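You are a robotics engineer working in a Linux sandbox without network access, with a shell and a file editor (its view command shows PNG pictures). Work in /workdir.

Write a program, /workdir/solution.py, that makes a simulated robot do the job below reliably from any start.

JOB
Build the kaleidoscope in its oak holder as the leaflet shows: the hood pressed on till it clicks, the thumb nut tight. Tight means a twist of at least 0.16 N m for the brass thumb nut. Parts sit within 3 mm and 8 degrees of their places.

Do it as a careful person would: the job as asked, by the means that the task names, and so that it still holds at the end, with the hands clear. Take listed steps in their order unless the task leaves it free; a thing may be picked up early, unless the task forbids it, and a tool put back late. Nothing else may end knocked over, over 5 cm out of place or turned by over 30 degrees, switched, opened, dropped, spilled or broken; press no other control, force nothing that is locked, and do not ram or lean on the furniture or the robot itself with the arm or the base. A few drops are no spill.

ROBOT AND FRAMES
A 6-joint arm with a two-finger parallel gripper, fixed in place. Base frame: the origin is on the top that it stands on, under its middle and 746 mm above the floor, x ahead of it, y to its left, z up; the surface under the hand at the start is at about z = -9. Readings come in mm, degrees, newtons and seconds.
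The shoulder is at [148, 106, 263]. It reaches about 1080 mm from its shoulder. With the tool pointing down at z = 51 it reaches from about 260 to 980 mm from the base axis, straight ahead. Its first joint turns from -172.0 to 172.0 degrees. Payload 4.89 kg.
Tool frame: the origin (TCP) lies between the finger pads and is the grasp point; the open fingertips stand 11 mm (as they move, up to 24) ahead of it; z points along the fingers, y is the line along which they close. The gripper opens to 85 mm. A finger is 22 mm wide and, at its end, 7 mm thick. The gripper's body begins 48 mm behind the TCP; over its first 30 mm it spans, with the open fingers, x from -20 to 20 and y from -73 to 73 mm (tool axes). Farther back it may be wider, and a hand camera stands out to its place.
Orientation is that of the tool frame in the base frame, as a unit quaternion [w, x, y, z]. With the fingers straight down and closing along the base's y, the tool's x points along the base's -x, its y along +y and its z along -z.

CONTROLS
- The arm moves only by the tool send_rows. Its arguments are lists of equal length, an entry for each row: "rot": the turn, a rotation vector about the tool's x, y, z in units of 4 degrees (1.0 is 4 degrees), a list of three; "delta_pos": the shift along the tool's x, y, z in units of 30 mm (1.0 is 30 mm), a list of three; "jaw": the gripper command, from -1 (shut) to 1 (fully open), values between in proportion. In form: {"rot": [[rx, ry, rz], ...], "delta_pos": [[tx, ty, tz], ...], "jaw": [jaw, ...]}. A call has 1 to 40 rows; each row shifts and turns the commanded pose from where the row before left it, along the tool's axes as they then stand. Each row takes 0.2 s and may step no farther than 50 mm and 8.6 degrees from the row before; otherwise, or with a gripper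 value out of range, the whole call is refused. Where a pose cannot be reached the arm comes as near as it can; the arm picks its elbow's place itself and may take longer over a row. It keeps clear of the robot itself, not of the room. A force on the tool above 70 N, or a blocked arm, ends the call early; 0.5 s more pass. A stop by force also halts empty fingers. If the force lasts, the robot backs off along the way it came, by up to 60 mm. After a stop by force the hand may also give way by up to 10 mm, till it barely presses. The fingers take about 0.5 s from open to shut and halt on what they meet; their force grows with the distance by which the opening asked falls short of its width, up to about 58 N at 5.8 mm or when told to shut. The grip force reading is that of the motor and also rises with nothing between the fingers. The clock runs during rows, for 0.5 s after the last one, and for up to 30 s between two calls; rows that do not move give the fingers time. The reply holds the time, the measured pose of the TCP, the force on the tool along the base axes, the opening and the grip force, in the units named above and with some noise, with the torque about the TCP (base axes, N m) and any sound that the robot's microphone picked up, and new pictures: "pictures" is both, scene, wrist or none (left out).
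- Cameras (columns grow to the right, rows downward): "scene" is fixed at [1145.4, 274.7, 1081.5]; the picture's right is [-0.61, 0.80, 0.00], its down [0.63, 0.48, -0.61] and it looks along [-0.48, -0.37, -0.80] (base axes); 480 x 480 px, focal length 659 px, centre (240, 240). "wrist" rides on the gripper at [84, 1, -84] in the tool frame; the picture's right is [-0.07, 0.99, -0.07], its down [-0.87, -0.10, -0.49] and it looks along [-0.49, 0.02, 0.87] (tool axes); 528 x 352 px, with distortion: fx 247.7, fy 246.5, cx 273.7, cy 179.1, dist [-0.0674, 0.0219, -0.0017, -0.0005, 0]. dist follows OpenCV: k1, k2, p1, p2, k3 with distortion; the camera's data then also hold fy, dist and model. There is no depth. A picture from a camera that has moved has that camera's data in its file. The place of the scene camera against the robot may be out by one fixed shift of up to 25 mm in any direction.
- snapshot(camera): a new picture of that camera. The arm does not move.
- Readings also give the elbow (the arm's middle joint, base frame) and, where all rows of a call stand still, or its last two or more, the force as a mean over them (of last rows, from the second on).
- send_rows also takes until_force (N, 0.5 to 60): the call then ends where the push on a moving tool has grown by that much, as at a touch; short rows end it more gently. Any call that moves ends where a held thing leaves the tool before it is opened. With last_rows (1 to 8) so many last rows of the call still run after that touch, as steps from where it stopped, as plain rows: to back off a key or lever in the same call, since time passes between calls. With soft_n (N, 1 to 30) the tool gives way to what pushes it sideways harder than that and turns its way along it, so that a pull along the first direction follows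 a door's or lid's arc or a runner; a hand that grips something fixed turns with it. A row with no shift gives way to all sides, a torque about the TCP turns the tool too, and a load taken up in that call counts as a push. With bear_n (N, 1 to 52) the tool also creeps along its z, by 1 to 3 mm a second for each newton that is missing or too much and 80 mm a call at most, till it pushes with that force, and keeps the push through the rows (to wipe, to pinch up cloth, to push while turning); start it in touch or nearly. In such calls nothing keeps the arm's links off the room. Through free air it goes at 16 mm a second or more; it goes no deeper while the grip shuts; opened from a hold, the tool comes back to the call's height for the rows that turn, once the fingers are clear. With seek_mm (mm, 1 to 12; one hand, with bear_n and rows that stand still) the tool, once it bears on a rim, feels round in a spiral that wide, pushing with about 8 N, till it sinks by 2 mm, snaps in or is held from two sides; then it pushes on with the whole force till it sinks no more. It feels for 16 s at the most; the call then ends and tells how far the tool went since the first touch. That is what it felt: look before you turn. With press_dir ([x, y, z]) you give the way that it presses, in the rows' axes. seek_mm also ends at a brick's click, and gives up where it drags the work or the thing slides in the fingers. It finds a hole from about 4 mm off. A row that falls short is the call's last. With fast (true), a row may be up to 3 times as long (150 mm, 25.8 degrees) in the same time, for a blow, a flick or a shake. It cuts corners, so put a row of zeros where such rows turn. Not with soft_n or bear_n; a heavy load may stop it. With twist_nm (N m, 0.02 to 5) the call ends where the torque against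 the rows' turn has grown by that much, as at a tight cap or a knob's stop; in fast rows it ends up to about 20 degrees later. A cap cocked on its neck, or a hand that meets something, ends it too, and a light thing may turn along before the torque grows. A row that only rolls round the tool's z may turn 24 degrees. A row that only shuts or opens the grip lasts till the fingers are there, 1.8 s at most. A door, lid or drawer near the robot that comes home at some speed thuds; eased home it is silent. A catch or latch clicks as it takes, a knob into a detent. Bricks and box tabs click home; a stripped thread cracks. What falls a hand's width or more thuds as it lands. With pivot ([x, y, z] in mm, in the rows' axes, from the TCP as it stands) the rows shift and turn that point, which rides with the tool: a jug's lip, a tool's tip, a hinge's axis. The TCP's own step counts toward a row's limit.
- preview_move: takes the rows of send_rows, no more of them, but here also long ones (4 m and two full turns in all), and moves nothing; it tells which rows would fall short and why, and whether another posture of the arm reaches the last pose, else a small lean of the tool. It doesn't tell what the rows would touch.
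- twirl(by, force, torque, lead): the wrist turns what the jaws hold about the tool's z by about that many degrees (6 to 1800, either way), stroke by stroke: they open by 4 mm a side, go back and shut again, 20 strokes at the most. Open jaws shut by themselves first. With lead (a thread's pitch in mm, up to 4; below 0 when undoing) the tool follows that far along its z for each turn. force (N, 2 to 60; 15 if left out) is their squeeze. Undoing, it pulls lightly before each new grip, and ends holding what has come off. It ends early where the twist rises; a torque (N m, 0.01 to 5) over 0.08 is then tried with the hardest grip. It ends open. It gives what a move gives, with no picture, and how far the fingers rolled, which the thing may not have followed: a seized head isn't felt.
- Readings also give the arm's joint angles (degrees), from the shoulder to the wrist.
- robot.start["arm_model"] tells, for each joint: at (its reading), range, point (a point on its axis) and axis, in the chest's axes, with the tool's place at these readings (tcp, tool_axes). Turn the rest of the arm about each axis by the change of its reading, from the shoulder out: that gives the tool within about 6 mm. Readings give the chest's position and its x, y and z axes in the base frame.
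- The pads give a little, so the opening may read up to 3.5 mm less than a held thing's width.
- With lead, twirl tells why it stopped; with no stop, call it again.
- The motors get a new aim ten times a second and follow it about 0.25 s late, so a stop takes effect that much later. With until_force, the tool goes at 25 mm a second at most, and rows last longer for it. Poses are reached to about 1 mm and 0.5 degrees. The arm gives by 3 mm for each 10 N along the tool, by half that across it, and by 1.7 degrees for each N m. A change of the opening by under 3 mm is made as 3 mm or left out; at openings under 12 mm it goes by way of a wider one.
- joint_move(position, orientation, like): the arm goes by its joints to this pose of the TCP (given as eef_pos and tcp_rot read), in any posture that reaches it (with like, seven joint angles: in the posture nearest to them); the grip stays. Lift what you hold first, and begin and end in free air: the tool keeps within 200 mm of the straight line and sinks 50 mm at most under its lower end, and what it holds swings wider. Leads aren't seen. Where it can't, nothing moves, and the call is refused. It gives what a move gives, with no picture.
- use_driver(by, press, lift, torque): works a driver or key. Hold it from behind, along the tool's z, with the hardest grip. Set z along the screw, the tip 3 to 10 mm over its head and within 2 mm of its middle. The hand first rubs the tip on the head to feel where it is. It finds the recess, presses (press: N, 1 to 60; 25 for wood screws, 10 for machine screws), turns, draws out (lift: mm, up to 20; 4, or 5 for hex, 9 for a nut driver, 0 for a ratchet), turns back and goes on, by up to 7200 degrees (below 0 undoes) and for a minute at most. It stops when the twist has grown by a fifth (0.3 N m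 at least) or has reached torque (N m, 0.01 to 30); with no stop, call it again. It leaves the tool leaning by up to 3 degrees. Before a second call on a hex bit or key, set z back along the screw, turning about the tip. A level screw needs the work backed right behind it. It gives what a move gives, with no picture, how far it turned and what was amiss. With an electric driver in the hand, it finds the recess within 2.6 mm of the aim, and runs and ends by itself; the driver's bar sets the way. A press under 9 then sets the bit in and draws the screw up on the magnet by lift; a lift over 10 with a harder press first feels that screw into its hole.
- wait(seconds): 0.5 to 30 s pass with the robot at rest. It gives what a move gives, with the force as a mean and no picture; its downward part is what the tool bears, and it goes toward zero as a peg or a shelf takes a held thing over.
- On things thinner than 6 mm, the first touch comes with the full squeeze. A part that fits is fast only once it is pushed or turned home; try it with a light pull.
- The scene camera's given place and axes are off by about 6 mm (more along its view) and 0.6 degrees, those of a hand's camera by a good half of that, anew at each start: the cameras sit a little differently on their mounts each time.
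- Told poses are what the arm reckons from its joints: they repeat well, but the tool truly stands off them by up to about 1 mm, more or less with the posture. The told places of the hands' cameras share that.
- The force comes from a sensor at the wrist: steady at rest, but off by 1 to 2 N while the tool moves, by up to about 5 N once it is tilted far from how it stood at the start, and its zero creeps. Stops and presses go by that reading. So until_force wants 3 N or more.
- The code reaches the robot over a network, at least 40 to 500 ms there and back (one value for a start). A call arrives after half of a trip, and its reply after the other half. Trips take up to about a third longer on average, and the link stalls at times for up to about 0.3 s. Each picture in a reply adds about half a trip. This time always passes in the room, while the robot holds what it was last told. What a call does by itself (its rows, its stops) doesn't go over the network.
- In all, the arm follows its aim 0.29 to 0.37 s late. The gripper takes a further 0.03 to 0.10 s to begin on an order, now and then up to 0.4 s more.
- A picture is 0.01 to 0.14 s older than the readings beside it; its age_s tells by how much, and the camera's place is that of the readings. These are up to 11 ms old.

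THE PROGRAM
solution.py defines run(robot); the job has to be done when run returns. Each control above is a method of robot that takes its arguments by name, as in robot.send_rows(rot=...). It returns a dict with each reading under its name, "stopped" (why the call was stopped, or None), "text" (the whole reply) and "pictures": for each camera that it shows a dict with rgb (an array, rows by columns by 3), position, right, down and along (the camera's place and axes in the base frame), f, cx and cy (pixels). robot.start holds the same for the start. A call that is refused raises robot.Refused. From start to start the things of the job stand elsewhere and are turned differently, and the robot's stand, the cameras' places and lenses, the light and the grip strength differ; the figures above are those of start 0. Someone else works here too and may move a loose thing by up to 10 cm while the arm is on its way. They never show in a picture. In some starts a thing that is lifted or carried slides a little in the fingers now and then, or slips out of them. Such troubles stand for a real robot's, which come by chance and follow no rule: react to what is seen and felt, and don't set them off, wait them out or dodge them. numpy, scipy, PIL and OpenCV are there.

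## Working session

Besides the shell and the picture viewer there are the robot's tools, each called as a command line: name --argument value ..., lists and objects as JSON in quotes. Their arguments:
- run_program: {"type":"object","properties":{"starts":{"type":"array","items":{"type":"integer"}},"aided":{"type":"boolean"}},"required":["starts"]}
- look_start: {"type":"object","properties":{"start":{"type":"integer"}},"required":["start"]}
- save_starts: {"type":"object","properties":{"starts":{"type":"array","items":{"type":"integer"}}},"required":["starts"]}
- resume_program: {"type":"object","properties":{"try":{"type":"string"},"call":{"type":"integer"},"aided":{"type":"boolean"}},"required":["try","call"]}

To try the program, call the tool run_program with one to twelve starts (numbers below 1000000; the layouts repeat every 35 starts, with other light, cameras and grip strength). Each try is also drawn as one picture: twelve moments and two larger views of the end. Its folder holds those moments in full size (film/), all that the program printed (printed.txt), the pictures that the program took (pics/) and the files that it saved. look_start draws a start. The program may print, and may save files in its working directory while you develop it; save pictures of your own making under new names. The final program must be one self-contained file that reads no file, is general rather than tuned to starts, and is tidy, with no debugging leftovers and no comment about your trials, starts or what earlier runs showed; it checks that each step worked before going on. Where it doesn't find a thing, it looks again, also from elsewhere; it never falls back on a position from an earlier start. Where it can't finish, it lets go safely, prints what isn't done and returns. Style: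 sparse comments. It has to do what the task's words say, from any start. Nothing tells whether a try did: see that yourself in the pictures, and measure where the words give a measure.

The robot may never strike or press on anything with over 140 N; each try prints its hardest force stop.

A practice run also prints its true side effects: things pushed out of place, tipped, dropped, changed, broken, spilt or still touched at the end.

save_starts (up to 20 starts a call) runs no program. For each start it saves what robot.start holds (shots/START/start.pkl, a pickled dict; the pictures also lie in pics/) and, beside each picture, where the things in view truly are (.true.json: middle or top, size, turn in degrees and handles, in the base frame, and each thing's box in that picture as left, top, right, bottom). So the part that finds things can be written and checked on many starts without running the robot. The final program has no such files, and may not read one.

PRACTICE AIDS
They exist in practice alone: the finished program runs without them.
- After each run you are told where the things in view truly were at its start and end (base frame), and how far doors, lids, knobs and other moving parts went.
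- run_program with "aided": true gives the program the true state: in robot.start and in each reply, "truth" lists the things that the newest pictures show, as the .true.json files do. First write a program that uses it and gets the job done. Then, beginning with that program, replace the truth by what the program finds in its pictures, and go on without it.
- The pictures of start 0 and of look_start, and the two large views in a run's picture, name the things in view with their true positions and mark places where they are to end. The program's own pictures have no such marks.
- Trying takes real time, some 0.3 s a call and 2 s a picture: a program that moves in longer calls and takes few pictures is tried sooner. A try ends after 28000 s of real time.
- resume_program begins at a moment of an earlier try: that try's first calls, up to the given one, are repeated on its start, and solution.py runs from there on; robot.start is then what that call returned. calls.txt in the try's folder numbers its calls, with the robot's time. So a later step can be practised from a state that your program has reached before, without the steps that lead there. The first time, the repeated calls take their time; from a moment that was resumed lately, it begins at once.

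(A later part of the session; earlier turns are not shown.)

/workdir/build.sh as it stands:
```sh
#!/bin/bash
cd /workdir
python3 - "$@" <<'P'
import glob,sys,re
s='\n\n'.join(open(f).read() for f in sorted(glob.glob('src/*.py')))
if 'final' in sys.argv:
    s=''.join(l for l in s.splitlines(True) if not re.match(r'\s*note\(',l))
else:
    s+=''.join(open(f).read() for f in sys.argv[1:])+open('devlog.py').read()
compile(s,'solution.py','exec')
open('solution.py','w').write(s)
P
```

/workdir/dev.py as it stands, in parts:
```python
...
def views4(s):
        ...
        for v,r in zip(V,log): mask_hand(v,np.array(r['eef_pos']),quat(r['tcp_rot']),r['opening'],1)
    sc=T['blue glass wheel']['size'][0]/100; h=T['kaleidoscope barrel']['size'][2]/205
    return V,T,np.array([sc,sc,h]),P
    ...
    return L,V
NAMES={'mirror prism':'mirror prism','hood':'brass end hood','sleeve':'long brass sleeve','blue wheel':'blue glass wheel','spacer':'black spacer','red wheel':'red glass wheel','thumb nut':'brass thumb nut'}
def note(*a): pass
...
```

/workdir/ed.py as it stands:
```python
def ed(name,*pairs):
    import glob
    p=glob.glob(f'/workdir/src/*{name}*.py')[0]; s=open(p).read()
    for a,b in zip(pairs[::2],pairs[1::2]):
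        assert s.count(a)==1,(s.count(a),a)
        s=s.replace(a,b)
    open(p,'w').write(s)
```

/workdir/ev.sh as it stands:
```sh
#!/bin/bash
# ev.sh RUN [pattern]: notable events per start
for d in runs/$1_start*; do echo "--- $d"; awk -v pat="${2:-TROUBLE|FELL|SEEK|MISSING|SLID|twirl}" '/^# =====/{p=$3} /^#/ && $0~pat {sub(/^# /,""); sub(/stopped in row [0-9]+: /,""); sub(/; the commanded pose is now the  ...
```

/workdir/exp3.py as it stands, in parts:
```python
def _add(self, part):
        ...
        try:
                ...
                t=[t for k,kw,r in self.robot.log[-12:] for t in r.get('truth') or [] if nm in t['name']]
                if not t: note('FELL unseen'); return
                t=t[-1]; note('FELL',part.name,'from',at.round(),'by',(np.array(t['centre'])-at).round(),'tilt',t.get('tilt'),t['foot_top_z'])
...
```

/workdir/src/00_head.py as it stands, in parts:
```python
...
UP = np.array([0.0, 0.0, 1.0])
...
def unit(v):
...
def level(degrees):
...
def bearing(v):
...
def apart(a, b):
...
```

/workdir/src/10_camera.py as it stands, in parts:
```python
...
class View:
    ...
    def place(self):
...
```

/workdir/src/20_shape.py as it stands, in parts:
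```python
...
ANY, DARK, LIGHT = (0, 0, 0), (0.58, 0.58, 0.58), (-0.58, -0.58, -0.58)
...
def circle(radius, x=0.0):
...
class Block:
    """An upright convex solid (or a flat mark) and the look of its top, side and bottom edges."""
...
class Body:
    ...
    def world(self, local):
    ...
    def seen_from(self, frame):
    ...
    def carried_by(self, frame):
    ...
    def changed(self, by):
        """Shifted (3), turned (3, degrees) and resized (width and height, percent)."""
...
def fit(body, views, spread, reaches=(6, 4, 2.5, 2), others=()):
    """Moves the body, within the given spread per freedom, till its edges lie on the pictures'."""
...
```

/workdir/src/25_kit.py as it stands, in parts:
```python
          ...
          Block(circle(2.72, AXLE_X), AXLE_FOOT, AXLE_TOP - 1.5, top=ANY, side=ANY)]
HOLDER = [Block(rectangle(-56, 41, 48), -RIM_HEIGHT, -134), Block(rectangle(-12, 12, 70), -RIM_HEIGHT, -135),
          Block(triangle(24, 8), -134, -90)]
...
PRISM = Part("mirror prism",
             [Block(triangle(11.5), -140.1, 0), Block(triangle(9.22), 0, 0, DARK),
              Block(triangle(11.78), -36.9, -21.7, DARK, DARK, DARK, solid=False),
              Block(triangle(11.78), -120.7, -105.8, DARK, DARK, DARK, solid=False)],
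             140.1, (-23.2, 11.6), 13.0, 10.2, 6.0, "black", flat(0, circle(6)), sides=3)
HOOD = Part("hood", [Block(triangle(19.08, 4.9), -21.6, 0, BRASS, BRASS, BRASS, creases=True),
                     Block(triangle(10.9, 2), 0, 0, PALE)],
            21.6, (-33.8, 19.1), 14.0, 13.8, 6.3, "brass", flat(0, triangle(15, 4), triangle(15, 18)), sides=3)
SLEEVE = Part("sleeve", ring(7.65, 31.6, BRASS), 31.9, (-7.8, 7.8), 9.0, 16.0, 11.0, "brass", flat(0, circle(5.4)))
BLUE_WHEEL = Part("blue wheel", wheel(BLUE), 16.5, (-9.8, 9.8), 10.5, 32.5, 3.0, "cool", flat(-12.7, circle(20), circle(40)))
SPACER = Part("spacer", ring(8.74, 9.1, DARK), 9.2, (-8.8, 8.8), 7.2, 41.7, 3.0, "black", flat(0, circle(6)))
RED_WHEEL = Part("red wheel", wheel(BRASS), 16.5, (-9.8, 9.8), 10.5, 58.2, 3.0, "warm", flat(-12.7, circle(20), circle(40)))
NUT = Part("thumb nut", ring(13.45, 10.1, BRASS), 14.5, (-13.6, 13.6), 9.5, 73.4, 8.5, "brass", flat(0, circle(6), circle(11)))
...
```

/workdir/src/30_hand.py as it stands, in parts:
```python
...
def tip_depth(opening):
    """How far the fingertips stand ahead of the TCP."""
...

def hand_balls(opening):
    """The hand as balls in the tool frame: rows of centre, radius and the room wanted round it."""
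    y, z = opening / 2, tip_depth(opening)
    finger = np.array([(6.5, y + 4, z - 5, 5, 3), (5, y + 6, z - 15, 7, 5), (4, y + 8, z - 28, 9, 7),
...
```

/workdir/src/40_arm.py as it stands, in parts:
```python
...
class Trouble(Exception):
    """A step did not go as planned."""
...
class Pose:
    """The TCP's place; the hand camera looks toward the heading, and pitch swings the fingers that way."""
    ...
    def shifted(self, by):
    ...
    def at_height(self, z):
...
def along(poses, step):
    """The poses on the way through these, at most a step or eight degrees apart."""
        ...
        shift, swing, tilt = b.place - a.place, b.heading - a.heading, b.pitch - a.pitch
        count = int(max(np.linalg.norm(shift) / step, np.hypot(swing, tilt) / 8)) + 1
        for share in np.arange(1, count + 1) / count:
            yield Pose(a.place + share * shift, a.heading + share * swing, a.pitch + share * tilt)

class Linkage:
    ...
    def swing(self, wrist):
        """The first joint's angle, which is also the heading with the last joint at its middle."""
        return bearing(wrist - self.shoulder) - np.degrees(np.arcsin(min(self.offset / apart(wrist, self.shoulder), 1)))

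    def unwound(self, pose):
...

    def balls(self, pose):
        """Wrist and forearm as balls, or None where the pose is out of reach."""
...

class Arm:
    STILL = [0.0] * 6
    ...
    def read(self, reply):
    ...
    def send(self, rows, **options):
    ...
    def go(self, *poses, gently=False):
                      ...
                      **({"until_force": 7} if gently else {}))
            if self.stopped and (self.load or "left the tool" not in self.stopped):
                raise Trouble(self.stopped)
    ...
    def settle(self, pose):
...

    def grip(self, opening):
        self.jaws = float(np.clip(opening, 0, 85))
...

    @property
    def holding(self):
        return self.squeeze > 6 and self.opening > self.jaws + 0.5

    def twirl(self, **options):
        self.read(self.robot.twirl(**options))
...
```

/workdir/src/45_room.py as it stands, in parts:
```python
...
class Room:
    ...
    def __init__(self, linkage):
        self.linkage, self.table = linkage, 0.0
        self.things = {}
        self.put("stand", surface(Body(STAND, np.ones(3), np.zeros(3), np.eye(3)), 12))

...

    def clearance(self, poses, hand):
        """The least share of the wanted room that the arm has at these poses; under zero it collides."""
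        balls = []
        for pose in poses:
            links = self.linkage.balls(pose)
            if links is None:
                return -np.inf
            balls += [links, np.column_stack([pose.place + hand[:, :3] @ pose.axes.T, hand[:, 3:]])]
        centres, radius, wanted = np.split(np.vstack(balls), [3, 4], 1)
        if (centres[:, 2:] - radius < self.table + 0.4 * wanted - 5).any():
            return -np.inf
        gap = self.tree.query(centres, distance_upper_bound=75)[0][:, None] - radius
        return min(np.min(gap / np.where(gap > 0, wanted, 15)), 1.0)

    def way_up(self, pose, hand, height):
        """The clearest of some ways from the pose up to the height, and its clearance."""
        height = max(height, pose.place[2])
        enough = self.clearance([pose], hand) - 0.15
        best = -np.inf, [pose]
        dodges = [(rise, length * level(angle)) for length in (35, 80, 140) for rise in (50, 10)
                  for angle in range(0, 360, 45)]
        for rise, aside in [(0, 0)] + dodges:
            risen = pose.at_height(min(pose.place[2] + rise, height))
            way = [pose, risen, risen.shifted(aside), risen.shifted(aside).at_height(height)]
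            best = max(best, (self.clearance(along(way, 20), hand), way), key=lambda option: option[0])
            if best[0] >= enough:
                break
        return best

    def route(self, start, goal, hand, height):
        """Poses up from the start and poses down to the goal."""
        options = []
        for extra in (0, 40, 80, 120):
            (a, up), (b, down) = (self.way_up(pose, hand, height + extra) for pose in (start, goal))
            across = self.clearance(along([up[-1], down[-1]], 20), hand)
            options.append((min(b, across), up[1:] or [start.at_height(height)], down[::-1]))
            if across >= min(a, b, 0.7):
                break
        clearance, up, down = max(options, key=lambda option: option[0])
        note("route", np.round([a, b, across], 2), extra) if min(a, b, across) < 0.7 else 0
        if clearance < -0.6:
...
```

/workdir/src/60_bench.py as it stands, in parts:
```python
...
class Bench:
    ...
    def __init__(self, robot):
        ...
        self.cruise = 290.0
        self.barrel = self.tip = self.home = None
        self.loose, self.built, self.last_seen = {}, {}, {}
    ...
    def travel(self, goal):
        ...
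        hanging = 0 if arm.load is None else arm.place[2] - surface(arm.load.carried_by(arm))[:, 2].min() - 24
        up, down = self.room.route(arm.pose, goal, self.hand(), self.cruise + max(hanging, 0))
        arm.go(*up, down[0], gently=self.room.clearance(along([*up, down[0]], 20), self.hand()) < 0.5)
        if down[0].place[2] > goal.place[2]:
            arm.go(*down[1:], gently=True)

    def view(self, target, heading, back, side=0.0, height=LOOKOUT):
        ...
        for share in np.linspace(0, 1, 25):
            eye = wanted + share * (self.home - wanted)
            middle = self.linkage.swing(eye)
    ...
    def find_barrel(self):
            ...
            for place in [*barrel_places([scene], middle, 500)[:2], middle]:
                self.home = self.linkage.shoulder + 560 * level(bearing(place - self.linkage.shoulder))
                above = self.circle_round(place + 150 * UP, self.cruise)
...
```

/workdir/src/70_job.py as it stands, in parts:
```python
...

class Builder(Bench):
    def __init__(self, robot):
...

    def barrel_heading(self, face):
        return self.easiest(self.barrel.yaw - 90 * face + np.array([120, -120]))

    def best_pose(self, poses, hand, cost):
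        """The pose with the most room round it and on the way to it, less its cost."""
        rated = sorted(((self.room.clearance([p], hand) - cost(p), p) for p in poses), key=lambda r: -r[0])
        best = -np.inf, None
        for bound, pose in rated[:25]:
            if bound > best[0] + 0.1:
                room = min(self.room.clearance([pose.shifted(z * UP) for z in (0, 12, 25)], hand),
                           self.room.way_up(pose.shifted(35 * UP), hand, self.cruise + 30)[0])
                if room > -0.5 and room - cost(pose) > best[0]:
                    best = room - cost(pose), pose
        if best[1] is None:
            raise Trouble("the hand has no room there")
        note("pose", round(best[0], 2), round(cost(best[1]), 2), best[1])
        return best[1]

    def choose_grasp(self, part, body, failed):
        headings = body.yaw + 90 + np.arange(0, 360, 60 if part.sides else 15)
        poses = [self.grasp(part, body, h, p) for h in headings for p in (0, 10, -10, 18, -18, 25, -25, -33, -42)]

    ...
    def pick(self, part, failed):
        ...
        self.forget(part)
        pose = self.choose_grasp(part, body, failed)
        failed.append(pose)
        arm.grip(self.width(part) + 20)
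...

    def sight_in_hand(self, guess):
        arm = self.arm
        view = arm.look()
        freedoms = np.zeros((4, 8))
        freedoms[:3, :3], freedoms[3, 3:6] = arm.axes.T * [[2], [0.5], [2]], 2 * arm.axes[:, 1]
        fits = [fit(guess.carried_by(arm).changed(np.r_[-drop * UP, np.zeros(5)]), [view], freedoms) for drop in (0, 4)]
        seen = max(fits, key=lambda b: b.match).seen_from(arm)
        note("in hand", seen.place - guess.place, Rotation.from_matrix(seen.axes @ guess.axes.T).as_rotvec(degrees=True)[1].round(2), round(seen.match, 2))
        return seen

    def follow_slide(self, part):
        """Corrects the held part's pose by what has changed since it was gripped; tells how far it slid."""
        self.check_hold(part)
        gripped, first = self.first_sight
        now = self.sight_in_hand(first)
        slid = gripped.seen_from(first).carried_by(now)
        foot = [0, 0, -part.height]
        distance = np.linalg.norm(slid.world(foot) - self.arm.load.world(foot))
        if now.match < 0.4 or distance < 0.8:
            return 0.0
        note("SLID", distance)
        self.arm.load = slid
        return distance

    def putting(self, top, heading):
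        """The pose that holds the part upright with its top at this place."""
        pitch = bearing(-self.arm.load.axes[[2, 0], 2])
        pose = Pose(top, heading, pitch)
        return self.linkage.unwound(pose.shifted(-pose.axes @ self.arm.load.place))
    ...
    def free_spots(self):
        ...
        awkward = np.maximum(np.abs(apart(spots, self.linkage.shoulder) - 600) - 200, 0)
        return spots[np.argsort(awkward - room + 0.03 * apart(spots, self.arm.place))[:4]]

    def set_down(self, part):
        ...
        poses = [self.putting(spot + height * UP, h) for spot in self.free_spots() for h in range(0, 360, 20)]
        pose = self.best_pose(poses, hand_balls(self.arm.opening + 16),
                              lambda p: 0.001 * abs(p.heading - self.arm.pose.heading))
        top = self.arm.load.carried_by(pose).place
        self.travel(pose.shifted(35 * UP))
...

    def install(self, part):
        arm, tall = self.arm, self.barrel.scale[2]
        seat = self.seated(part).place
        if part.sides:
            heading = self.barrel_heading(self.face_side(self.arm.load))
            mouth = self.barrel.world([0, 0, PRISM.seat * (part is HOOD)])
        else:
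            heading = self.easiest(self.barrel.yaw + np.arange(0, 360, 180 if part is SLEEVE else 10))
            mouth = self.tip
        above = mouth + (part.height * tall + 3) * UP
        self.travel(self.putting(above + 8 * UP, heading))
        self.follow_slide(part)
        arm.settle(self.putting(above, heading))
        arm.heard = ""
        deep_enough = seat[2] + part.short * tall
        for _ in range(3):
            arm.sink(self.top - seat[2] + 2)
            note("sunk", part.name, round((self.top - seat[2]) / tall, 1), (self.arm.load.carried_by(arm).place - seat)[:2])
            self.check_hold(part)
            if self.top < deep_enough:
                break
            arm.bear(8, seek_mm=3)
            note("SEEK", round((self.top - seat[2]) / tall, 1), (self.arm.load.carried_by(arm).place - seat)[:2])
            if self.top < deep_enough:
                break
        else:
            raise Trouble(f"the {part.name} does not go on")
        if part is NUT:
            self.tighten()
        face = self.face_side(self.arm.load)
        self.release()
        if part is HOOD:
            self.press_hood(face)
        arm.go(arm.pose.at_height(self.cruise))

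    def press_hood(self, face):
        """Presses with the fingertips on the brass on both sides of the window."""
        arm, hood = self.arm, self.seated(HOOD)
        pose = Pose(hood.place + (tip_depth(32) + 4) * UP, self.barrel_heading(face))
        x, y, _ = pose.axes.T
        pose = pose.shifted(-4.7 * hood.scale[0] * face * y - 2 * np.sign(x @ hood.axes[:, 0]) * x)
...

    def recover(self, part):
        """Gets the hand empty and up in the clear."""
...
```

```bash
cd /workdir; python3 - <<'E'
from ed import ed
p='/workdir/src/40_arm.py'; s=open(p).read()
i=s.index('    def balls(self, pose):'); j=s.index('class Arm:')
s=s[:i]+'''    def balls(self, places, axes):
        """For tool poses: how well they lie within the joints' ranges, and balls along wrist and forearm."""
        x, y, z = axes.transpose(2, 0, 1)
        wrist = places - self.hand * z
        across = level(self.swing(wrist) + 90)
        neck = np.cross(across, z)
        knuckle = wrist + self.neck * unit(neck)
        end = knuckle - (self.offset - 7) * across
        line, span = unit(end - self.shoulder), np.linalg.norm(end - self.shoulder, axis=1, keepdims=True)
        roll = np.degrees(np.arctan2(np.sum(neck * y, 1), np.sum(neck * x, 1)))
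        ease = np.min([(self.upper + self.fore - 2 - span[:, 0]) / 8, (span[:, 0] - 160) / 20, (171 - abs(roll)) / 6,
                       (apart(wrist, self.shoulder) - self.offset - 60) / 20, (np.linalg.norm(neck, axis=1) - 0.35) * 10])
        foot = (self.upper ** 2 - self.fore ** 2 + span ** 2) / (2 * span)
        elbow = self.shoulder + foot * line + np.sqrt(np.maximum(self.upper ** 2 - foot ** 2, 0)) * np.cross(line, across)
        links = ((wrist - 25 * z, wrist, 2, 45), (wrist, knuckle + 25 * unit(neck), 6, 46), (knuckle, end, 6, 46),
                 (end, elbow, 16, 63))
        return ease, np.vstack([balls_at(np.linspace(a, b, count), radius, 18) for a, b, count, radius in links])


'''+s[j:]
s=s.replace('''        return bearing(wrist - self.shoulder) - np.degrees(np.arcsin(min(self.offset / apart(wrist, self.shoulder), 1)))
''','''        aside = np.arcsin(np.minimum(self.offset / apart(wrist, self.shoulder), 1))
        return bearing((wrist - self.shoulder).T) - np.degrees(aside)
''')
open(p,'w').write(s)
ed('hand','''def hand_balls(opening):
    """The hand as balls in the tool frame: rows of centre, radius and the room wanted round it."""
''','''def balls_at(centres, radius, wanted):
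    """Rows of centre, radius and the room wanted round it."""
    centres = centres.reshape(-1, 3)
    return np.column_stack([centres, np.tile([radius, wanted], (len(centres), 1))])


def hand_balls(opening):
''')
p='/workdir/src/45_room.py'; s=open(p).read()
i=s.index('    def clearance(')
s=s[:i]+'''    def clearance(self, poses, hand):
        """The least share of the wanted room that the arm has at these poses; under zero it collides."""
        places, axes = map(np.array, zip(*[(pose.place, pose.axes) for pose in poses]))
        ease, links = self.linkage.balls(places, axes)
        if ease < -1:
            return ease
        hands = np.tile(hand, (len(places), 1))
        hands[:, :3] = (places[:, None] + hand[:, :3] @ axes.transpose(0, 2, 1)).reshape(-1, 3)
        balls = np.vstack([links, hands])
        distance = self.tree.query(balls[:, :3], distance_upper_bound=82)[0]
        gap = np.minimum(distance, balls[:, 2] - self.table + 2) - balls[:, 3]
        return min(np.min(gap / np.where(gap > 0, balls[:, 4], 15)), ease, 1.0)

    def way_up(self, pose, hand, height):
        """The clearest of some ways from the pose up to the height, and its clearance."""
        if pose.place[2] > height - 3:
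            return self.clearance([pose], hand), [pose]
        enough = 0.85 * self.clearance([pose], hand)
        best = -np.inf, [pose]
        dodges = [(rise, length * level(angle)) for length in (30, 70, 130, 200) for rise in (50, 0)
                  for angle in range(0, 360, 30)]
        for rise, aside in [(0, 0)] + dodges:
            risen = pose.at_height(min(pose.place[2] + rise, height))
            way = [pose, risen, risen.shifted(aside), risen.shifted(aside).at_height(height)]
            best = max(best, (self.clearance(along(way, 12), hand), way), key=lambda option: option[0])
            if best[0] >= enough:
                break
        return best

    def route(self, start, goal, hand, height):
        """Poses up from the start and across, then poses down to the goal."""
        options = []
        for extra in (0, 40, 80, 120):
            (a, up), (b, down) = (self.way_up(pose, hand, height + extra) for pose in (start, goal))
            for share in (0, 0.25, 0.6, 1):
                over = [p.shifted(share * (self.home - p.place) * [1, 1, 0]) for p in (up[-1], down[-1])]
                over = [p.at_height(max(up[-1].place[2], down[-1].place[2])) for p in over if share] + down[-1:]
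                across = self.clearance(along([up[-1], *over], 15), hand)
                options.append((min(b, across, max(a, 0.01)), up[1:] + over, down[-2::-1]))
                if across >= min(a, b, 0.8) - 0.05 and options[-1][0] > 0:
                    return options[-1][1:]
        clearance, there, down = max(options, key=lambda option: option[0])
        note("route", clearance, np.round([a, b, across], 2))
        if clearance < -0.1:
            raise Trouble("there is no clear way")
        return there, down
'''
s=s.replace('''        self.things = {}
''','''        self.home = None  # a place in the middle of the arm's reach
        self.things = {}
''')
open(p,'w').write(s)
ed('bench','self.barrel = self.tip = self.home = None','self.barrel = self.tip = None','(self.home - wanted)','(self.room.home - wanted)','self.home = self.linkage','self.room.home = self.linkage',
'''        up, down = self.room.route(arm.pose, goal, self.hand(), self.cruise + max(hanging, 0))
        arm.go(*up, down[0], gently=self.room.clearance(along([*up, down[0]], 20), self.hand()) < 0.5)
        if down[0].place[2] > goal.place[2]:
            arm.go(*down[1:], gently=True)
''','''        there, down = self.room.route(arm.pose, goal, self.hand(), self.cruise + max(hanging, 0))
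        arm.go(*there, gently=self.room.clearance(along([arm.pose, *there], 20), self.hand()) < 0.4)
        if down:
            arm.go(*down, gently=True)
''')
ed('arm','''        count = int(max(np.linalg.norm(shift) / step, np.hypot(swing, tilt) / 8)) + 1
        for share in np.arange(1, count + 1) / count:''','''        count = int(np.ceil(max(np.linalg.norm(shift) / step, np.hypot(swing, tilt) / 8, b is poses[-1])))
        for share in np.linspace(0, 1, count + 1)[1:]:''',
'''    def grip(self, opening):''','''    def rise(self, by):
        self.send([np.r_[0, 0, 0, -by * self.down], self.STILL])

    def grip(self, opening):''')
p='/workdir/src/70_job.py'; s=open(p).read()
def sub(a,b,new):
    global s
    i=s.index(a); j=s.index(b,i); s=s[:i]+new+s[j:]
sub('    def best_pose(','    def choose_grasp(','''    def best_pose(self, poses, hand, cost):
        """The pose with the most room round it and on the way to it, less its cost, and that room."""
        rooms = [self.room.clearance([p.shifted(z * UP) for z in (0, 10, 20, HOVER)], hand) for p in poses]
        rated = sorted(((room - cost(p), room, p) for room, p in zip(rooms, poses) if room > 0), key=lambda r: -r[0])
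        best = -np.inf, None, 0.0
        for bound, room, pose in rated[:25]:
            if bound > best[0] + 0.1:
                room = min(room, self.room.way_up(pose.shifted(HOVER * UP), hand, self.cruise + 30)[0])
                if room > 0 and room - cost(pose) > best[0]:
                    best = room - cost(pose), pose, room
        note("pose", round(best[2], 2), best[1] and (best[1].place.round(), round(best[1].heading), round(best[1].pitch)))
        return best[1:]

''')
sub('    def sight_in_hand(','    def putting(','''    def sight_in_hand(self, guess):
        arm = self.arm
        view = arm.look()
        freedoms = np.zeros((4, 8))
        freedoms[:3, :3], freedoms[3, 3:6] = arm.axes.T * [[2], [0.4], [2]], 2 * arm.axes[:, 1]
        seen = fit(guess.carried_by(arm), [view], freedoms).seen_from(arm)
        if seen.match < 0.75 or np.linalg.norm(seen.place - guess.place) > 1.5:
            for x, z, tilt in itertools.product((-8, -4, 0, 4, 8), (0, 4, 8), (-9, 0, 9)):
                moved = guess.changed(np.array([x, 0, z, 0, tilt, 0, 0, 0]))
                other = fit(moved.carried_by(arm), [view], freedoms).seen_from(arm)
                other.match -= 0.03 + 0.005 * abs(tilt)
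                seen = max(seen, other, key=lambda b: b.match)
            seen = fit(seen.carried_by(arm), [view], freedoms, (3, 2)).seen_from(arm)
        note("in hand", seen.place - guess.place, Rotation.from_matrix(seen.axes @ guess.axes.T).as_rotvec(degrees=True)[1].round(2), round(seen.match, 2))
        return seen

    def follow_slide(self, part):
        """Corrects the held part's pose by what has changed since it was gripped."""
        self.check_hold(part)
        gripped, first = self.first_sight
        now = self.sight_in_hand(first)
        slid = gripped.seen_from(first).carried_by(now)
        foot = [0, 0, -part.height]
        if now.match > 0.55 and np.linalg.norm(slid.world(foot) - self.arm.load.world(foot)) > 1.0:
            note("SLID", slid.place - self.arm.load.place)
            self.arm.load = slid

''')
sub('    def install(','    def recover(','''    def install(self, part):
        arm = self.arm
        face = self.face_side(arm.load)
        self.feed(part, self.barrel_heading(face) if part.sides else self.axle_heading)
        if part is NUT:
            self.tighten()
        self.release()
        if part is HOOD:
            self.press_hood(face)
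        arm.go(arm.pose.at_height(self.cruise))

    def feed(self, part, heading):
        """Lowers the part onto its seat, feeling for the way in if it meets an edge."""
        arm, tall = self.arm, self.barrel.scale[2]
        seat = self.seated(part).place
        mouth = self.barrel.world([0, 0, PRISM.seat * (part is HOOD)]) if part.sides else self.tip
        entry = mouth + part.height * tall * UP
        self.travel(self.putting(entry + 11 * UP, heading))
        arm.heard = ""
        for n in range(14):
            if n % 4 == 0:
                self.follow_slide(part)
            aside = (0.9 if part.sides else 0.4) * np.sqrt(n) * level(137.5 * n)
            pose = self.putting(entry + 3 * UP + aside, heading)
            if abs(pose.pitch) > 8 or abs(arm.load.place[0]) > 7:
                raise Trouble(f"the {part.name} has slid too far")
            arm.settle(pose)
            for _ in range(3):
                arm.sink(self.top - seat[2] + 2)
                note("sunk", part.name, round((self.top - seat[2]) / tall, 1), (arm.load.carried_by(arm).place - seat)[:2])
                self.check_hold(part)
                if seat[2] + part.short * tall < self.top < entry[2] - 8:
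                    arm.bear(6, seek_mm=2)
                    note("seek", round((self.top - seat[2]) / tall, 1), (arm.load.carried_by(arm).place - seat)[:2])
                if self.top < seat[2] + part.short * tall:
                    return
                if self.top > entry[2] - 8:
                    break
            note("PECK")
            arm.go(arm.pose.at_height(pose.place[2] + 5))
        raise Trouble(f"the {part.name} does not go on")

    def press_hood(self, face):
        """Presses with the fingertips on the brass on both sides of the window."""
        arm, hood = self.arm, self.seated(HOOD)
        pose = Pose(hood.place + (tip_depth(32) + 4) * UP, self.barrel_heading(face))
        x, y, _ = pose.axes.T
        pose = pose.shifted(-4.7 * hood.scale[0] * face * y - 2 * np.sign(x @ hood.axes[:, 0]) * x)
        arm.go(arm.pose.at_height(pose.place[2] + 6), gently=True)
        arm.grip(32 * hood.scale[0])
        for again in range(3):
            arm.settle(pose)
            arm.sink(8)
            for force in (12, 26, 40, 52):
                arm.bear(force)
                if self.clicked:
                    break
            if again and not self.clicked:
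                arm.sink(4, force=10)
            note("pressed", arm.heard, force, arm.place[2] - tip_depth(32) - hood.place[2])
            arm.rise(28)
            if self.clicked:
                return

    @property
    def clicked(self):
        return "snap" in self.arm.heard or "click" in self.arm.heard

    def tighten(self):
        arm = self.arm
        nut = arm.load.carried_by(arm)
        pose = self.grasp(NUT, replace(nut, place=np.r_[self.tip[:2], nut.place[2]]), arm.pose.heading, 0)
        if np.linalg.norm(pose.place - arm.place) > 1.2 or abs(arm.pose.pitch) > 1:
            note("RECENTRE", pose.place - arm.place)
            self.release()
            arm.settle(pose)
        arm.load = None
        for _ in range(6):
            arm.twirl(by=1800, force=20, torque=0.22, lead=1.0)
            note("twirl", arm.stopped, round(arm.place[2] - pose.place[2], 1))
            if arm.stopped:
                return

    def in_place(self, part):
        """Looks whether the part sits where it belongs, and where the axle stands now."""
        self.arm.grip(85)
        views = []
        for ahead, side in ((10, 35), (75, 0), (10, -35)):
            pose = Pose(self.tip, self.axle_heading).at_height(self.cruise)
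            self.travel(pose.shifted(pose.axes @ [-ahead, side, 0]))
            views.append(self.arm.look())
        seated, others = self.seated(part), [self.barrel, *self.built.values()]
        guesses = [replace(seated, place=seated.place + rise * UP) for rise in range(0, 24, 4)]
        body = max((fit(g, views, [1, 1, 2, 0, 0, 0, 0, 0], (4, 3, 2), others) for g in guesses), key=lambda b: b.match)
        end = fit(replace(self.barrel, blocks=AXLE_END, place=self.tip), views, [1.5, 1.5, 0, 0, 0, 0, 0, 0], (4, 3, 2, 2))
        note("in place", part.name, body.place - seated.place, round(body.match, 2))
        note("tip", end.place - self.tip, round(end.match, 2))
        if end.match > 0.45:
            self.tip = end.place
        return body.match > 0.4 and abs(body.place[2] - seated.place[2]) < 2.8

''')
s=s.replace('''    def barrel_heading(self, face):''','''    @property
    def axle_heading(self):
        return self.easiest(self.barrel.yaw + np.array([0, 180]))

    def barrel_heading(self, face):''').replace('35 * UP','HOVER * UP').replace('class Builder(Bench):','HOVER = 32.0\n\n\nclass Builder(Bench):')
s=s.replace('''        pose = self.choose_grasp(part, body, failed)
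''','''        pose, _ = self.choose_grasp(part, body, failed)
        if pose is None:
            raise Trouble(f"the hand cannot get at the {part.name}")
''').replace('''        pose = self.best_pose(poses, hand_balls(self.arm.opening + 16),
                              lambda p: 0.001 * abs(p.heading - self.arm.pose.heading))
''','''        pose, _ = self.best_pose(poses, hand_balls(self.arm.opening + 16),
                                 lambda p: 0.001 * abs(p.heading - self.arm.pose.heading))
        if pose is None:
            raise Trouble(f"there is no room to set the {part.name} down")
''').replace("(0, 10, -10, 18, -18, 25, -25, -33, -42)","(0, 10, -10, 18, -18, 26, -26, 34, -34, -43, -52, -60)")
s=s.replace('''        return spots[np.argsort(awkward - room + 0.03 * apart(spots, self.arm.place))[:4]]
''','''        cramped = [max(150 - apart(spot, self.tip), 0) + 80 * (1 - self.room.clearance(
            [Pose(spot + 25 * UP, self.linkage.swing(spot))], hand_balls(40))) for spot in spots]
        return spots[np.argsort(awkward + cramped - room + 0.03 * apart(spots, self.arm.place))[:4]]
''')
open(p,'w').write(s)
ed('kit','HOLDER = ','AXLE_END = [Block(circle(2.72), -11, -1.5, top=ANY, side=ANY)]\nHOLDER = ')
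E
cat > exp4.py <<'E'

def _truth(self,part):
    nm={'blue wheel':'blue glass wheel','red wheel':'red glass wheel'}.get(part.name,part.name)
    t=[t for k,kw,r in self.robot.log[self.n0:] for t in r.get('truth') or [] if nm in t['name']]
    return t[-1] if t else None
def run(robot):
    import pickle
    self=Builder(robot); self.survey(); D=[]; rng=np.random.default_rng(int(abs(self.tip[0]*10)))
    for part in (BLUE_WHEEL,RED_WHEEL,NUT,SPACER,SLEEVE,HOOD,PRISM):
        n=0
        for k in range(5):
            try:
                note('=====',part.name); self.pick(part,[])
                if abs(self.arm.pose.pitch)>5: self.set_down(part); continue
                spot=self.free_spots()[0]; z=rng.uniform(120,250)
                self.travel(self.putting(spot+(z+part.height)*UP,self.linkage.swing(spot)))
                self.arm.load=None; self.arm.jaws=min(85,self.arm.opening+25); self.arm.send([np.r_[rng.uniform(-2,2,2),0,level(rng.uniform(0,360))*12]]*4); self.arm.grip(85)
            except Missing: break
            except Trouble as e:
                note('TROUBLE',str(e)[:50]); spot=self.arm.place; z=spot[2]; self.recover(part)
                if 'left the' not in str(e): continue
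            self.arm.grip(85); self.n0=len(robot.log); robot.snapshot(camera='scene'); self.view(spot*[1,1,0],self.linkage.swing(spot),30); t=_truth(self,part)
            if not t: note('FELL unseen'); break
            near=np.array([*t['centre'][:2],0.]); n0=len(robot.log)
            if t['centre'][2]>-50 and (t['tilt'] or 0)>2:
                W=[self.view(near + 50 * UP, self.linkage.swing(near) + angle, 15, side) for angle, side in zip((-60, -60, 0, 0, 60, 60), (75, -75, -75, 75, 75, -75))]
                C=[]
                for dh in (0,70,-70,140):
                    p=Pose(near+(self.room.table+75)*UP,self.linkage.swing(near)+dh); p=p.shifted(25*level(p.heading))
                    if len(C)<2 and self.room.clearance([p],self.hand())>.95:
                        with suppress(Trouble): self.travel(p); C.append(self.arm.look())
                for v in W+C: v._tints={}; v.__dict__.pop('image',0)
                D.append((part.name,t,[v.__dict__|{'mount':v.mount.error} for v in W+C],self.barrel.scale,self.room.table)); pickle.dump(D,open('drops.pkl','wb'))
            note('FELL',part.name,'from',round(z),'by',apart(near,spot).round(),'tilt',t.get('tilt'),t['centre'][2]-round(self.room.table))
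            self.last_seen[part]=near; n+=1
            if (t['tilt'] or 0)>2: self.room.put(part,near+rng.uniform(-1,1,(300,3))*[1,1,.3]*(70 if part is PRISM else 30))
            if (t['tilt'] or 0)>2 or n>=2 or t['centre'][2]<-50: break
E
./build.sh exp4.py
```

```text
(no output)
```

run_program --starts '[4,6,7,8,10,11]' --aided true

```text
start 4: the program crashed; ended at 402 s after 226 calls; force stops 0; side effects: scope nut is still touched; scope warm was dropped, not set down; scope cool was dropped, not set down; picture: runs/010_start4/film.png
truly, at the start (base frame, mm): mirror prism middle [620.0, -93.0, 66.0], turned -157.0 degrees; long brass sleeve middle [517.0, -119.0, 8.0], turned 180.0 degrees; blue glass wheel middle [477.0, -373.0, -1.0], turned 21.0 degrees; black spacer middle [728.0, -184.0, -5.0], turned -38.0 degrees; red glass wheel middle [367.0, -107.0, -1.0], turned 117.0 degrees; brass end hood middle [827.0, -371.0, 2.0], turned 66.0 degrees; brass thumb nut middle [731.0, -294.0, -2.0], turned 106.0 degrees; grinder coolant bottle middle [364.0, -293.0, 65.0], turned 51.0 degrees; pink glass lozenge middle [224.0, -379.0, 1.0], turned 159.0 degrees; yellow glass petal middle [149.0, -407.0, 1.0], turned -172.0 degrees; purple glass petal middle [219.0, -304.0, 1.0], turned 153.0 degrees; pink glass lozenge middle [142.0, -296.0, 1.0], turned 146.0 degrees; orange glass petal middle [241.0, -235.0, 1.0], turned -125.0 degrees; teal glass lozenge middle [119.0, -190.0, 1.0], turned -139.0 degrees; rose window leaflet middle [-8.0, -648.0, 135.0], turned -174.0 degrees; kaleidoscope barrel middle [582.0, -244.0, 113.0], turned -174.0 degrees
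truly, at the end (base frame, mm): mirror prism middle [620.0, -93.0, 66.0], turned -157.0 degrees; long brass sleeve middle [517.0, -119.0, 8.0], turned 180.0 degrees; blue glass wheel middle [497.0, -382.0, -1.0], turned 54.0 degrees; red glass wheel middle [439.0, -180.0, -1.0], turned 114.0 degrees; brass end hood middle [827.0, -371.0, 2.0], turned 66.0 degrees; brass thumb nut middle [439.0, -199.0, 11.0], turned 117.0 degrees; grinder coolant bottle middle [364.0, -293.0, 65.0], turned 51.0 degrees; orange glass petal middle [241.0, -235.0, 1.0], turned -125.0 degrees; purple glass petal middle [219.0, -304.0, 1.0], turned 153.0 degrees; pink glass lozenge middle [224.0, -379.0, 1.0], turned 159.0 degrees; pink glass lozenge middle [142.0, -296.0, 1.0], turned 146.0 degrees; yellow glass petal middle [149.0, -407.0, 1.0], turned -172.0 degrees; kaleidoscope leaflet middle [646.0, -585.0, 135.0], turned -174.0 degrees
Traceback (most recent call last):
  File "solution.py", line 1351, in run
    if abs(self.arm.pose.pitch)>5: self.set_down(part); continue
                                   ~~~~~~~~~~~~~^^^^^^
  File "solution.py", line 1181, in set_down
    self.arm.settle(self.putting(top + 4 * UP, pose.heading))
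    ~~~~~~~~~~~~~~~^^^^^^^^^^^^^^^^^^^^^^^^^^^^^^^^^^^^^^^^^^
  File "solution.py", line 607, in settle
    self.go(pose.shifted(4.5 * UP), gently=True)
    ~~~~~~~^^^^^^^^^^^^^^^^^^^^^^^^^^^^^^^^^^^^^
  File "solution.py", line 600, in go
    raise Trouble(self.stopped)
<run_path>.Trouble: stopped in row 2: the force on the tool changed by as much as was asked; the commanded pose now lies on the row's line, as far along as the tool got

During handling of the above exception, another exception occurred:

Traceback (most recent call last):
  File "solution.py", line 1394, in run
    try: _run(L)
         ~~~~^^^
  File "solution.py", line 1357, in run
    note('TROUBLE',str(e)[:50]); spot=self.arm.place; z=spot[2]; self.recover(part)
                                                                 ~~~~~~~~~~~~^^^^^^
  File "solution.py", line 1299, in recover
    self.set_down(part)
    ~~~~~~~~~~~~~^^^^^^
  File "solution.py", line 1181, in set_down
    self.arm.settle(self.putting(top + 4 * UP, pose.heading))
    ~~~~~~~~~~~~~~~^^^^^^^^^^^^^^^^^^^^^^^^^^^^^^^^^^^^^^^^^^
  File "solution.py", line 607, in settle
    self.go(pose.shifted(4.5 * UP), gently=True)
    ~~~~~~~^^^^^^^^^^^^^^^^^^^^^^^^^^^^^^^^^^^^^
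  File "solution.py", line 600, in go
    raise Trouble(self.stopped)
<run_path>.Trouble: stopped in row 3: the force on the tool changed by as much as was asked; the commanded pose now lies on the row's line, as far along as the tool got

start 6: the program ran to its end; ended at 1223 s after 646 calls; force stops 0; side effects: scope prism was dropped, not set down; scope cool was dropped, not set down; scope hood was dropped, not set down; scope warm was dropped, not set down; picture: runs/010_start6/film.png
truly, at the start (base frame, mm): mirror prism middle [826.0, 10.0, 77.0], turned 64.0 degrees; long brass sleeve middle [688.0, 347.0, 17.0], turned 70.0 degrees; blue glass wheel middle [596.0, -104.0, 9.0], turned 95.0 degrees; black spacer middle [623.0, 127.0, 5.0], turned -5.0 degrees; red glass wheel middle [498.0, 55.0, 9.0], turned 95.0 degrees; brass end hood middle [862.0, 213.0, 12.0], turned 78.0 degrees; brass thumb nut middle [936.0, 274.0, 8.0], turned 47.0 degrees; kaleidoscope barrel middle [730.0, 146.0, 124.0], turned -142.0 degrees; pink glass lozenge middle [518.0, -144.0, 10.0], turned -155.0 degrees; purple glass petal middle [465.0, -74.0, 10.0], turned -142.0 degrees; kaleidoscope leaflet middle [923.0, -100.0, 153.0], turned -140.0 degrees; pink glass lozenge middle [441.0, -131.0, 10.0], turned -113.0 degrees; yellow glass petal middle [525.0, -218.0, 10.0], turned -115.0 degrees; orange glass petal middle [405.0, 30.0, 10.0], turned -166.0 degrees; teal glass lozenge middle [366.0, -49.0, 10.0], turned -127.0 degrees
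truly, at the end (base frame, mm): mirror prism middle [528.0, 95.0, 95.0], turned 56.0 degrees; long brass sleeve middle [612.0, 81.0, 8.0], turned 88.0 degrees; blue glass wheel middle [662.0, 280.0, 9.0], turned 170.0 degrees; black spacer middle [585.0, 76.0, 5.0], turned 5.0 degrees; red glass wheel middle [520.0, 99.0, 9.0], turned 121.0 degrees; brass end hood middle [686.0, 42.0, 12.0], turned 111.0 degrees; brass thumb nut middle [577.0, 198.0, 13.0], turned 12.0 degrees; kaleidoscope barrel middle [730.0, 146.0, 124.0], turned -142.0 degrees; orange glass petal middle [405.0, 30.0, 10.0], turned -166.0 degrees; purple glass petal middle [465.0, -74.0, 10.0], turned -142.0 degrees; pink glass lozenge middle [518.0, -144.0, 10.0], turned -155.0 degrees; pink glass lozenge middle [441.0, -131.0, 10.0], turned -113.0 degrees; teal glass lozenge middle [366.0, -49.0, 10.0], turned -127.0 degrees; kaleidoscope leaflet middle [923.0, -100.0, 153.0], turned -140.0 degrees

start 7: the program ran to its end; ended at 757 s after 457 calls; force stops 0; side effects: scope cool was dropped, not set down; scope prism was dropped, not set down; scope warm was dropped, not set down; picture: runs/010_start7/film.png
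truly, at the start (base frame, mm): mirror prism middle [921.0, -281.0, 61.0], turned -134.0 degrees; long brass sleeve middle [925.0, -107.0, 9.0], turned -119.0 degrees; blue glass wheel middle [552.0, -83.0, 2.0], turned 23.0 degrees; black spacer middle [769.0, -285.0, -1.0], turned -10.0 degrees; red glass wheel middle [524.0, -389.0, 2.0], turned 42.0 degrees; brass end hood middle [714.0, -101.0, 5.0], turned 15.0 degrees; brass thumb nut middle [957.0, -202.0, 1.0], turned -34.0 degrees; pink glass lozenge middle [356.0, -407.0, 5.0], turned -147.0 degrees; purple glass petal middle [340.0, -299.0, 5.0], turned 153.0 degrees; pink glass lozenge middle [255.0, -290.0, 5.0], turned -175.0 degrees; yellow glass petal middle [202.0, -399.0, 5.0], turned 166.0 degrees; teal glass lozenge middle [203.0, -218.0, 5.0], turned 175.0 degrees; kaleidoscope leaflet middle [555.0, -569.0, 139.0], turned -175.0 degrees
truly, at the end (base frame, mm):

start 8: the program crashed; ended at 985 s after 551 calls; force stops 0; side effects: scope prism was dropped, not set down; scope warm was dropped, not set down; scope cool was dropped, not set down; scope nut was dropped, not set down; picture: runs/010_start8/film.png
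truly, at the start (base frame, mm): mirror prism middle [771.0, -436.0, 70.0], turned 178.0 degrees; long brass sleeve middle [648.0, -192.0, 15.0], turned -60.0 degrees; blue glass wheel middle [493.0, -98.0, 7.0], turned -106.0 degrees; black spacer middle [878.0, -274.0, 4.0], turned 141.0 degrees; red glass wheel middle [412.0, -401.0, 7.0], turned -166.0 degrees; brass end hood middle [695.0, -442.0, 10.0], turned -90.0 degrees; brass thumb nut middle [717.0, -269.0, 6.0], turned -174.0 degrees; kaleidoscope barrel middle [641.0, -306.0, 114.0], turned 178.0 degrees; orange glass petal middle [349.0, -207.0, 10.0], turned -161.0 degrees; purple glass petal middle [304.0, -288.0, 10.0], turned 155.0 degrees; pink glass lozenge middle [226.0, -303.0, 9.0], turned 177.0 degrees; teal glass lozenge middle [231.0, -183.0, 9.0], turned -169.0 degrees; pink glass lozenge middle [322.0, -464.0, 9.0], turned -148.0 degrees
truly, at the end (base frame, mm): mirror prism middle [653.0, -54.0, 17.0], turned -106.0 degrees; long brass sleeve middle [646.0, -177.0, 6.0], turned -1.0 degrees; blue glass wheel middle [485.0, -102.0, 7.0], turned -99.0 degrees; black spacer middle [480.0, -224.0, 4.0], turned 56.0 degrees; red glass wheel middle [480.0, -320.0, 7.0], turned -165.0 degrees; brass end hood middle [605.0, -116.0, 10.0], turned -84.0 degrees; brass thumb nut middle [559.0, -182.0, 6.0], turned -168.0 degrees; orange glass petal middle [349.0, -207.0, 10.0], turned -161.0 degrees; kaleidoscope barrel middle [641.0, -306.0, 114.0], turned 178.0 degrees; purple glass petal middle [304.0, -288.0, 10.0], turned 155.0 degrees; teal glass lozenge middle [231.0, -183.0, 9.0], turned -169.0 degrees; pink glass lozenge middle [226.0, -303.0, 9.0], turned 177.0 degrees
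Traceback (most recent call last):
  File "solution.py", line 1394, in run
    try: _run(L)
         ~~~~^^^
  File "solution.py", line 1359, in run
    self.arm.grip(85); self.n0=len(robot.log); robot.snapshot(camera='scene'); self.view(spot*[1,1,0],self.linkage.swing(spot),30); t=_truth(self,part)
                                                                               ~~~~~~~~~^^^^^^^^^^^^^^^^^^^^^^^^^^^^^^^^^^^^^^^^^^
  File "solution.py", line 905, in view
    self.travel(pose)
    ~~~~~~~~~~~^^^^^^
  File "solution.py", line 888, in travel
    arm.go(*there, gently=self.room.clearance(along([arm.pose, *there], 20), self.hand()) < 0.4)
    ~~~~~~^^^^^^^^^^^^^^^^^^^^^^^^^^^^^^^^^^^^^^^^^^^^^^^^^^^^^^^^^^^^^^^^^^^^^^^^^^^^^^^^^^^^^^
  File "solution.py", line 597, in go
    self.send([self.row(a, b) for a, b in zip(way, way[1:])] + [self.STILL],
    ~~~~~~~~~^^^^^^^^^^^^^^^^^^^^^^^^^^^^^^^^^^^^^^^^^^^^^^^^^^^^^^^^^^^^^^^
  File "solution.py", line 584, in send
    self.read(self.robot.send_rows(rot=(some[:, :3] / 4).tolist(), delta_pos=(some[:, 3:] / 30).tolist(),
              ~~~~~~~~~~~~~~~~~~~~^^^^^^^^^^^^^^^^^^^^^^^^^^^^^^^^^^^^^^^^^^^^^^^^^^^^^^^^^^^^^^^^^^^^^^^
  File "solution.py", line 1381, in call
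    r=getattr(s._r,name)(**kw); s.log.append((name,kw,r)); s.n+=1
Refused: row 1 steps farther than a row can; nothing moved

start 10: the program ran to its end; ended at 792 s after 437 calls; force stops 0; side effects: scope prism was dropped, not set down; scope warm was dropped, not set down; scope cool was dropped, not set down; picture: runs/010_start10/film.png
truly, at the start (base frame, mm): mirror prism middle [801.0, -421.0, 58.0], turned 78.0 degrees; long brass sleeve middle [746.0, -261.0, 12.0], turned 172.0 degrees; blue glass wheel middle [534.0, -129.0, 5.0], turned -93.0 degrees; black spacer middle [650.0, -178.0, 2.0], turned -138.0 degrees; red glass wheel middle [417.0, -267.0, 5.0], turned 20.0 degrees; brass end hood middle [761.0, -159.0, 7.0], turned -112.0 degrees; brass thumb nut middle [797.0, -334.0, 4.0], turned -159.0 degrees; pink glass lozenge middle [296.0, -391.0, 8.0], turned 142.0 degrees; kaleidoscope leaflet middle [526.0, -522.0, 120.0], turned 172.0 degrees; yellow glass petal middle [228.0, -385.0, 8.0], turned -148.0 degrees; rose window leaflet middle [21.0, -508.0, 120.0], turned 177.0 degrees; purple glass petal middle [274.0, -301.0, 8.0], turned -176.0 degrees; pink glass lozenge middle [201.0, -306.0, 8.0], turned 174.0 degrees
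truly, at the end (base frame, mm):

start 11: the program ran to its end; ended at 1098 s after 572 calls; force stops 0; side effects: scope warm was dropped, not set down; scope cool was dropped, not set down; scope nut was dropped, not set down; picture: runs/010_start11/film.png
truly, at the start (base frame, mm): mirror prism middle [445.0, -268.0, 59.0], turned -167.0 degrees; long brass sleeve middle [751.0, -302.0, 7.0], turned -157.0 degrees; blue glass wheel middle [446.0, -179.0, 0.0], turned 168.0 degrees; black spacer middle [596.0, -388.0, -4.0], turned -168.0 degrees; red glass wheel middle [359.0, -361.0, 0.0], turned -143.0 degrees; brass end hood middle [791.0, -100.0, 2.0], turned -144.0 degrees; brass thumb nut middle [557.0, -206.0, -1.0], turned -168.0 degrees; kaleidoscope barrel middle [584.0, -280.0, 101.0], turned 178.0 degrees; purple glass petal middle [295.0, -282.0, 0.0], turned 172.0 degrees; pink glass lozenge middle [225.0, -277.0, 1.0], turned -155.0 degrees; orange glass petal middle [287.0, -138.0, 0.0], turned 154.0 degrees; pink glass lozenge middle [269.0, -417.0, 1.0], turned 151.0 degrees; teal glass lozenge middle [218.0, -177.0, 1.0], turned 159.0 degrees; kaleidoscope leaflet middle [541.0, -545.0, 110.0], turned 175.0 degrees; yellow glass petal middle [172.0, -391.0, 0.0], turned 169.0 degrees; grinder coolant bottle middle [710.0, -193.0, 57.0], turned -137.0 degrees
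truly, at the end (base frame, mm): mirror prism middle [352.0, -348.0, 7.0], turned 166.0 degrees; long brass sleeve middle [501.0, -224.0, -2.0], turned 157.0 degrees; blue glass wheel middle [500.0, -161.0, 0.0], turned 167.0 degrees; black spacer middle [589.0, -188.0, -4.0], turned -158.0 degrees; red glass wheel middle [413.0, -368.0, 0.0], turned -144.0 degrees; brass end hood middle [465.0, -406.0, 15.0], turned -91.0 degrees; brass thumb nut middle [560.0, -140.0, -1.0], turned 180.0 degrees; purple glass petal middle [295.0, -282.0, 0.0], turned 172.0 degrees; pink glass lozenge middle [269.0, -417.0, 1.0], turned 151.0 degrees; pink glass lozenge middle [225.0, -277.0, 1.0], turned -155.0 degrees; kaleidoscope barrel middle [584.0, -280.0, 101.0], turned 178.0 degrees; yellow glass petal middle [172.0, -391.0, 0.0], turned 169.0 degrees; orange glass petal middle [287.0, -138.0, 0.0], turned 154.0 degrees; teal glass lozenge middle [218.0, -177.0, 1.0], turned 159.0 degrees; kaleidoscope leaflet middle [541.0, -545.0, 110.0], turned 175.0 degrees; grinder coolant bottle middle [710.0, -193.0, 57.0], turned -137.0 degrees
```

```bash
cd /workdir; ./ev.sh 010 'FELL|TROUBLE' | cut -d' ' -f3- | paste -sd'|' | sed 's/FELL //g'
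```

```text
|blue wheel from 208 by 4.0 tilt 0 7.0|blue wheel from 169 by 4.0 tilt 0 7.0|red wheel from 164 by 0.0 tilt 0 7.0|red wheel from 134 by 3.0 tilt 0 7.0|thumb nut from 211 by 0.0 tilt 0 6.0|thumb nut from 152 by 1.0 tilt 0 6.0|spacer from 172 by 1.0 tilt 0 4.0|unseen|unseen|TROUBLE the held thing left the tool; th|unseen|unseen||blue wheel from 185 by 1.0 tilt 0 8.0|blue wheel from 221 by 1.0 tilt 0 8.0|red wheel from 190 by 1.0 tilt 0 8.0|red wheel from 197 by 11.0 tilt 0 8.0|thumb nut from 204 by 4.0 tilt 0 7.0|thumb nut from 158 by 0.0 tilt 0 7.0|spacer from 213 by 2.0 tilt 0 4.0|spacer from 216 by 30.0 tilt 0 4.0|sleeve from 228 by 158.0 tilt 90 6.0|TROUBLE the held thing left the tool; th|hood from 54 by 32.0 tilt 0 10.0|hood from 192 by 64.0 tilt 90 23.0|mirror prism from 145 by 111.0 tilt 90 15.0||blue wheel from 143 by 3.0 tilt 0 9.0|blue wheel from 218 by 4.0 tilt 0 9.0|red wheel from 186 by 1.0 tilt 0 9.0|red wheel from 205 by 1.0 tilt 0 9.0|TROUBLE the force on the tool changed by||blue wheel from 126 by 25.0 tilt 0 9.0|blue wheel from 144 by 2.0 tilt 0 9.0|TROUBLE the held thing left the tool; th|red wheel from 186 by 1.0 tilt 0 9.0|red wheel from 210 by 0.0 tilt 0 9.0|thumb nut from 159 by 18.0 tilt 90 13.0|spacer from 121 by 5.0 tilt 0 5.0|spacer from 240 by 1.0 tilt 0 5.0|sleeve from 196 by 32.0 tilt 90 8.0|hood from 190 by 8.0 tilt 0 16.0|hood from 137 by 6.0 tilt 0 12.0|mirror prism from 218 by 9.0 tilt 0 95.0||blue wheel from 200 by 2.0 tilt 0 8.0|blue wheel from 170 by 1.0 tilt 0 8.0|red wheel from 132 by 37.0 tilt 10 16.0|thumb nut from 154 by 0.0 tilt 0 7.0|thumb nut from 177 by 36.0 tilt 180 7.0|spacer from 193 by 37.0 tilt 90 8.0|sleeve from 127 by 2.0 tilt 0 15.0|sleeve from 147 by 3.0 tilt 0 15.0|unseen|unseen||blue wheel from 127 by 0.0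 tilt 0 8.0|blue wheel from 187 by 1.0 tilt 0 8.0|red wheel from 145 by 3.0 tilt 0 8.0|red wheel from 198 by 0.0 tilt 0 8.0|thumb nut from 191 by 1.0 tilt 0 7.0|thumb nut from 241 by 2.0 tilt 0 7.0|spacer from 199 by 31.0 tilt 180 5.0|sleeve from 186 by 7.0 tilt 90 7.0|unseen
```

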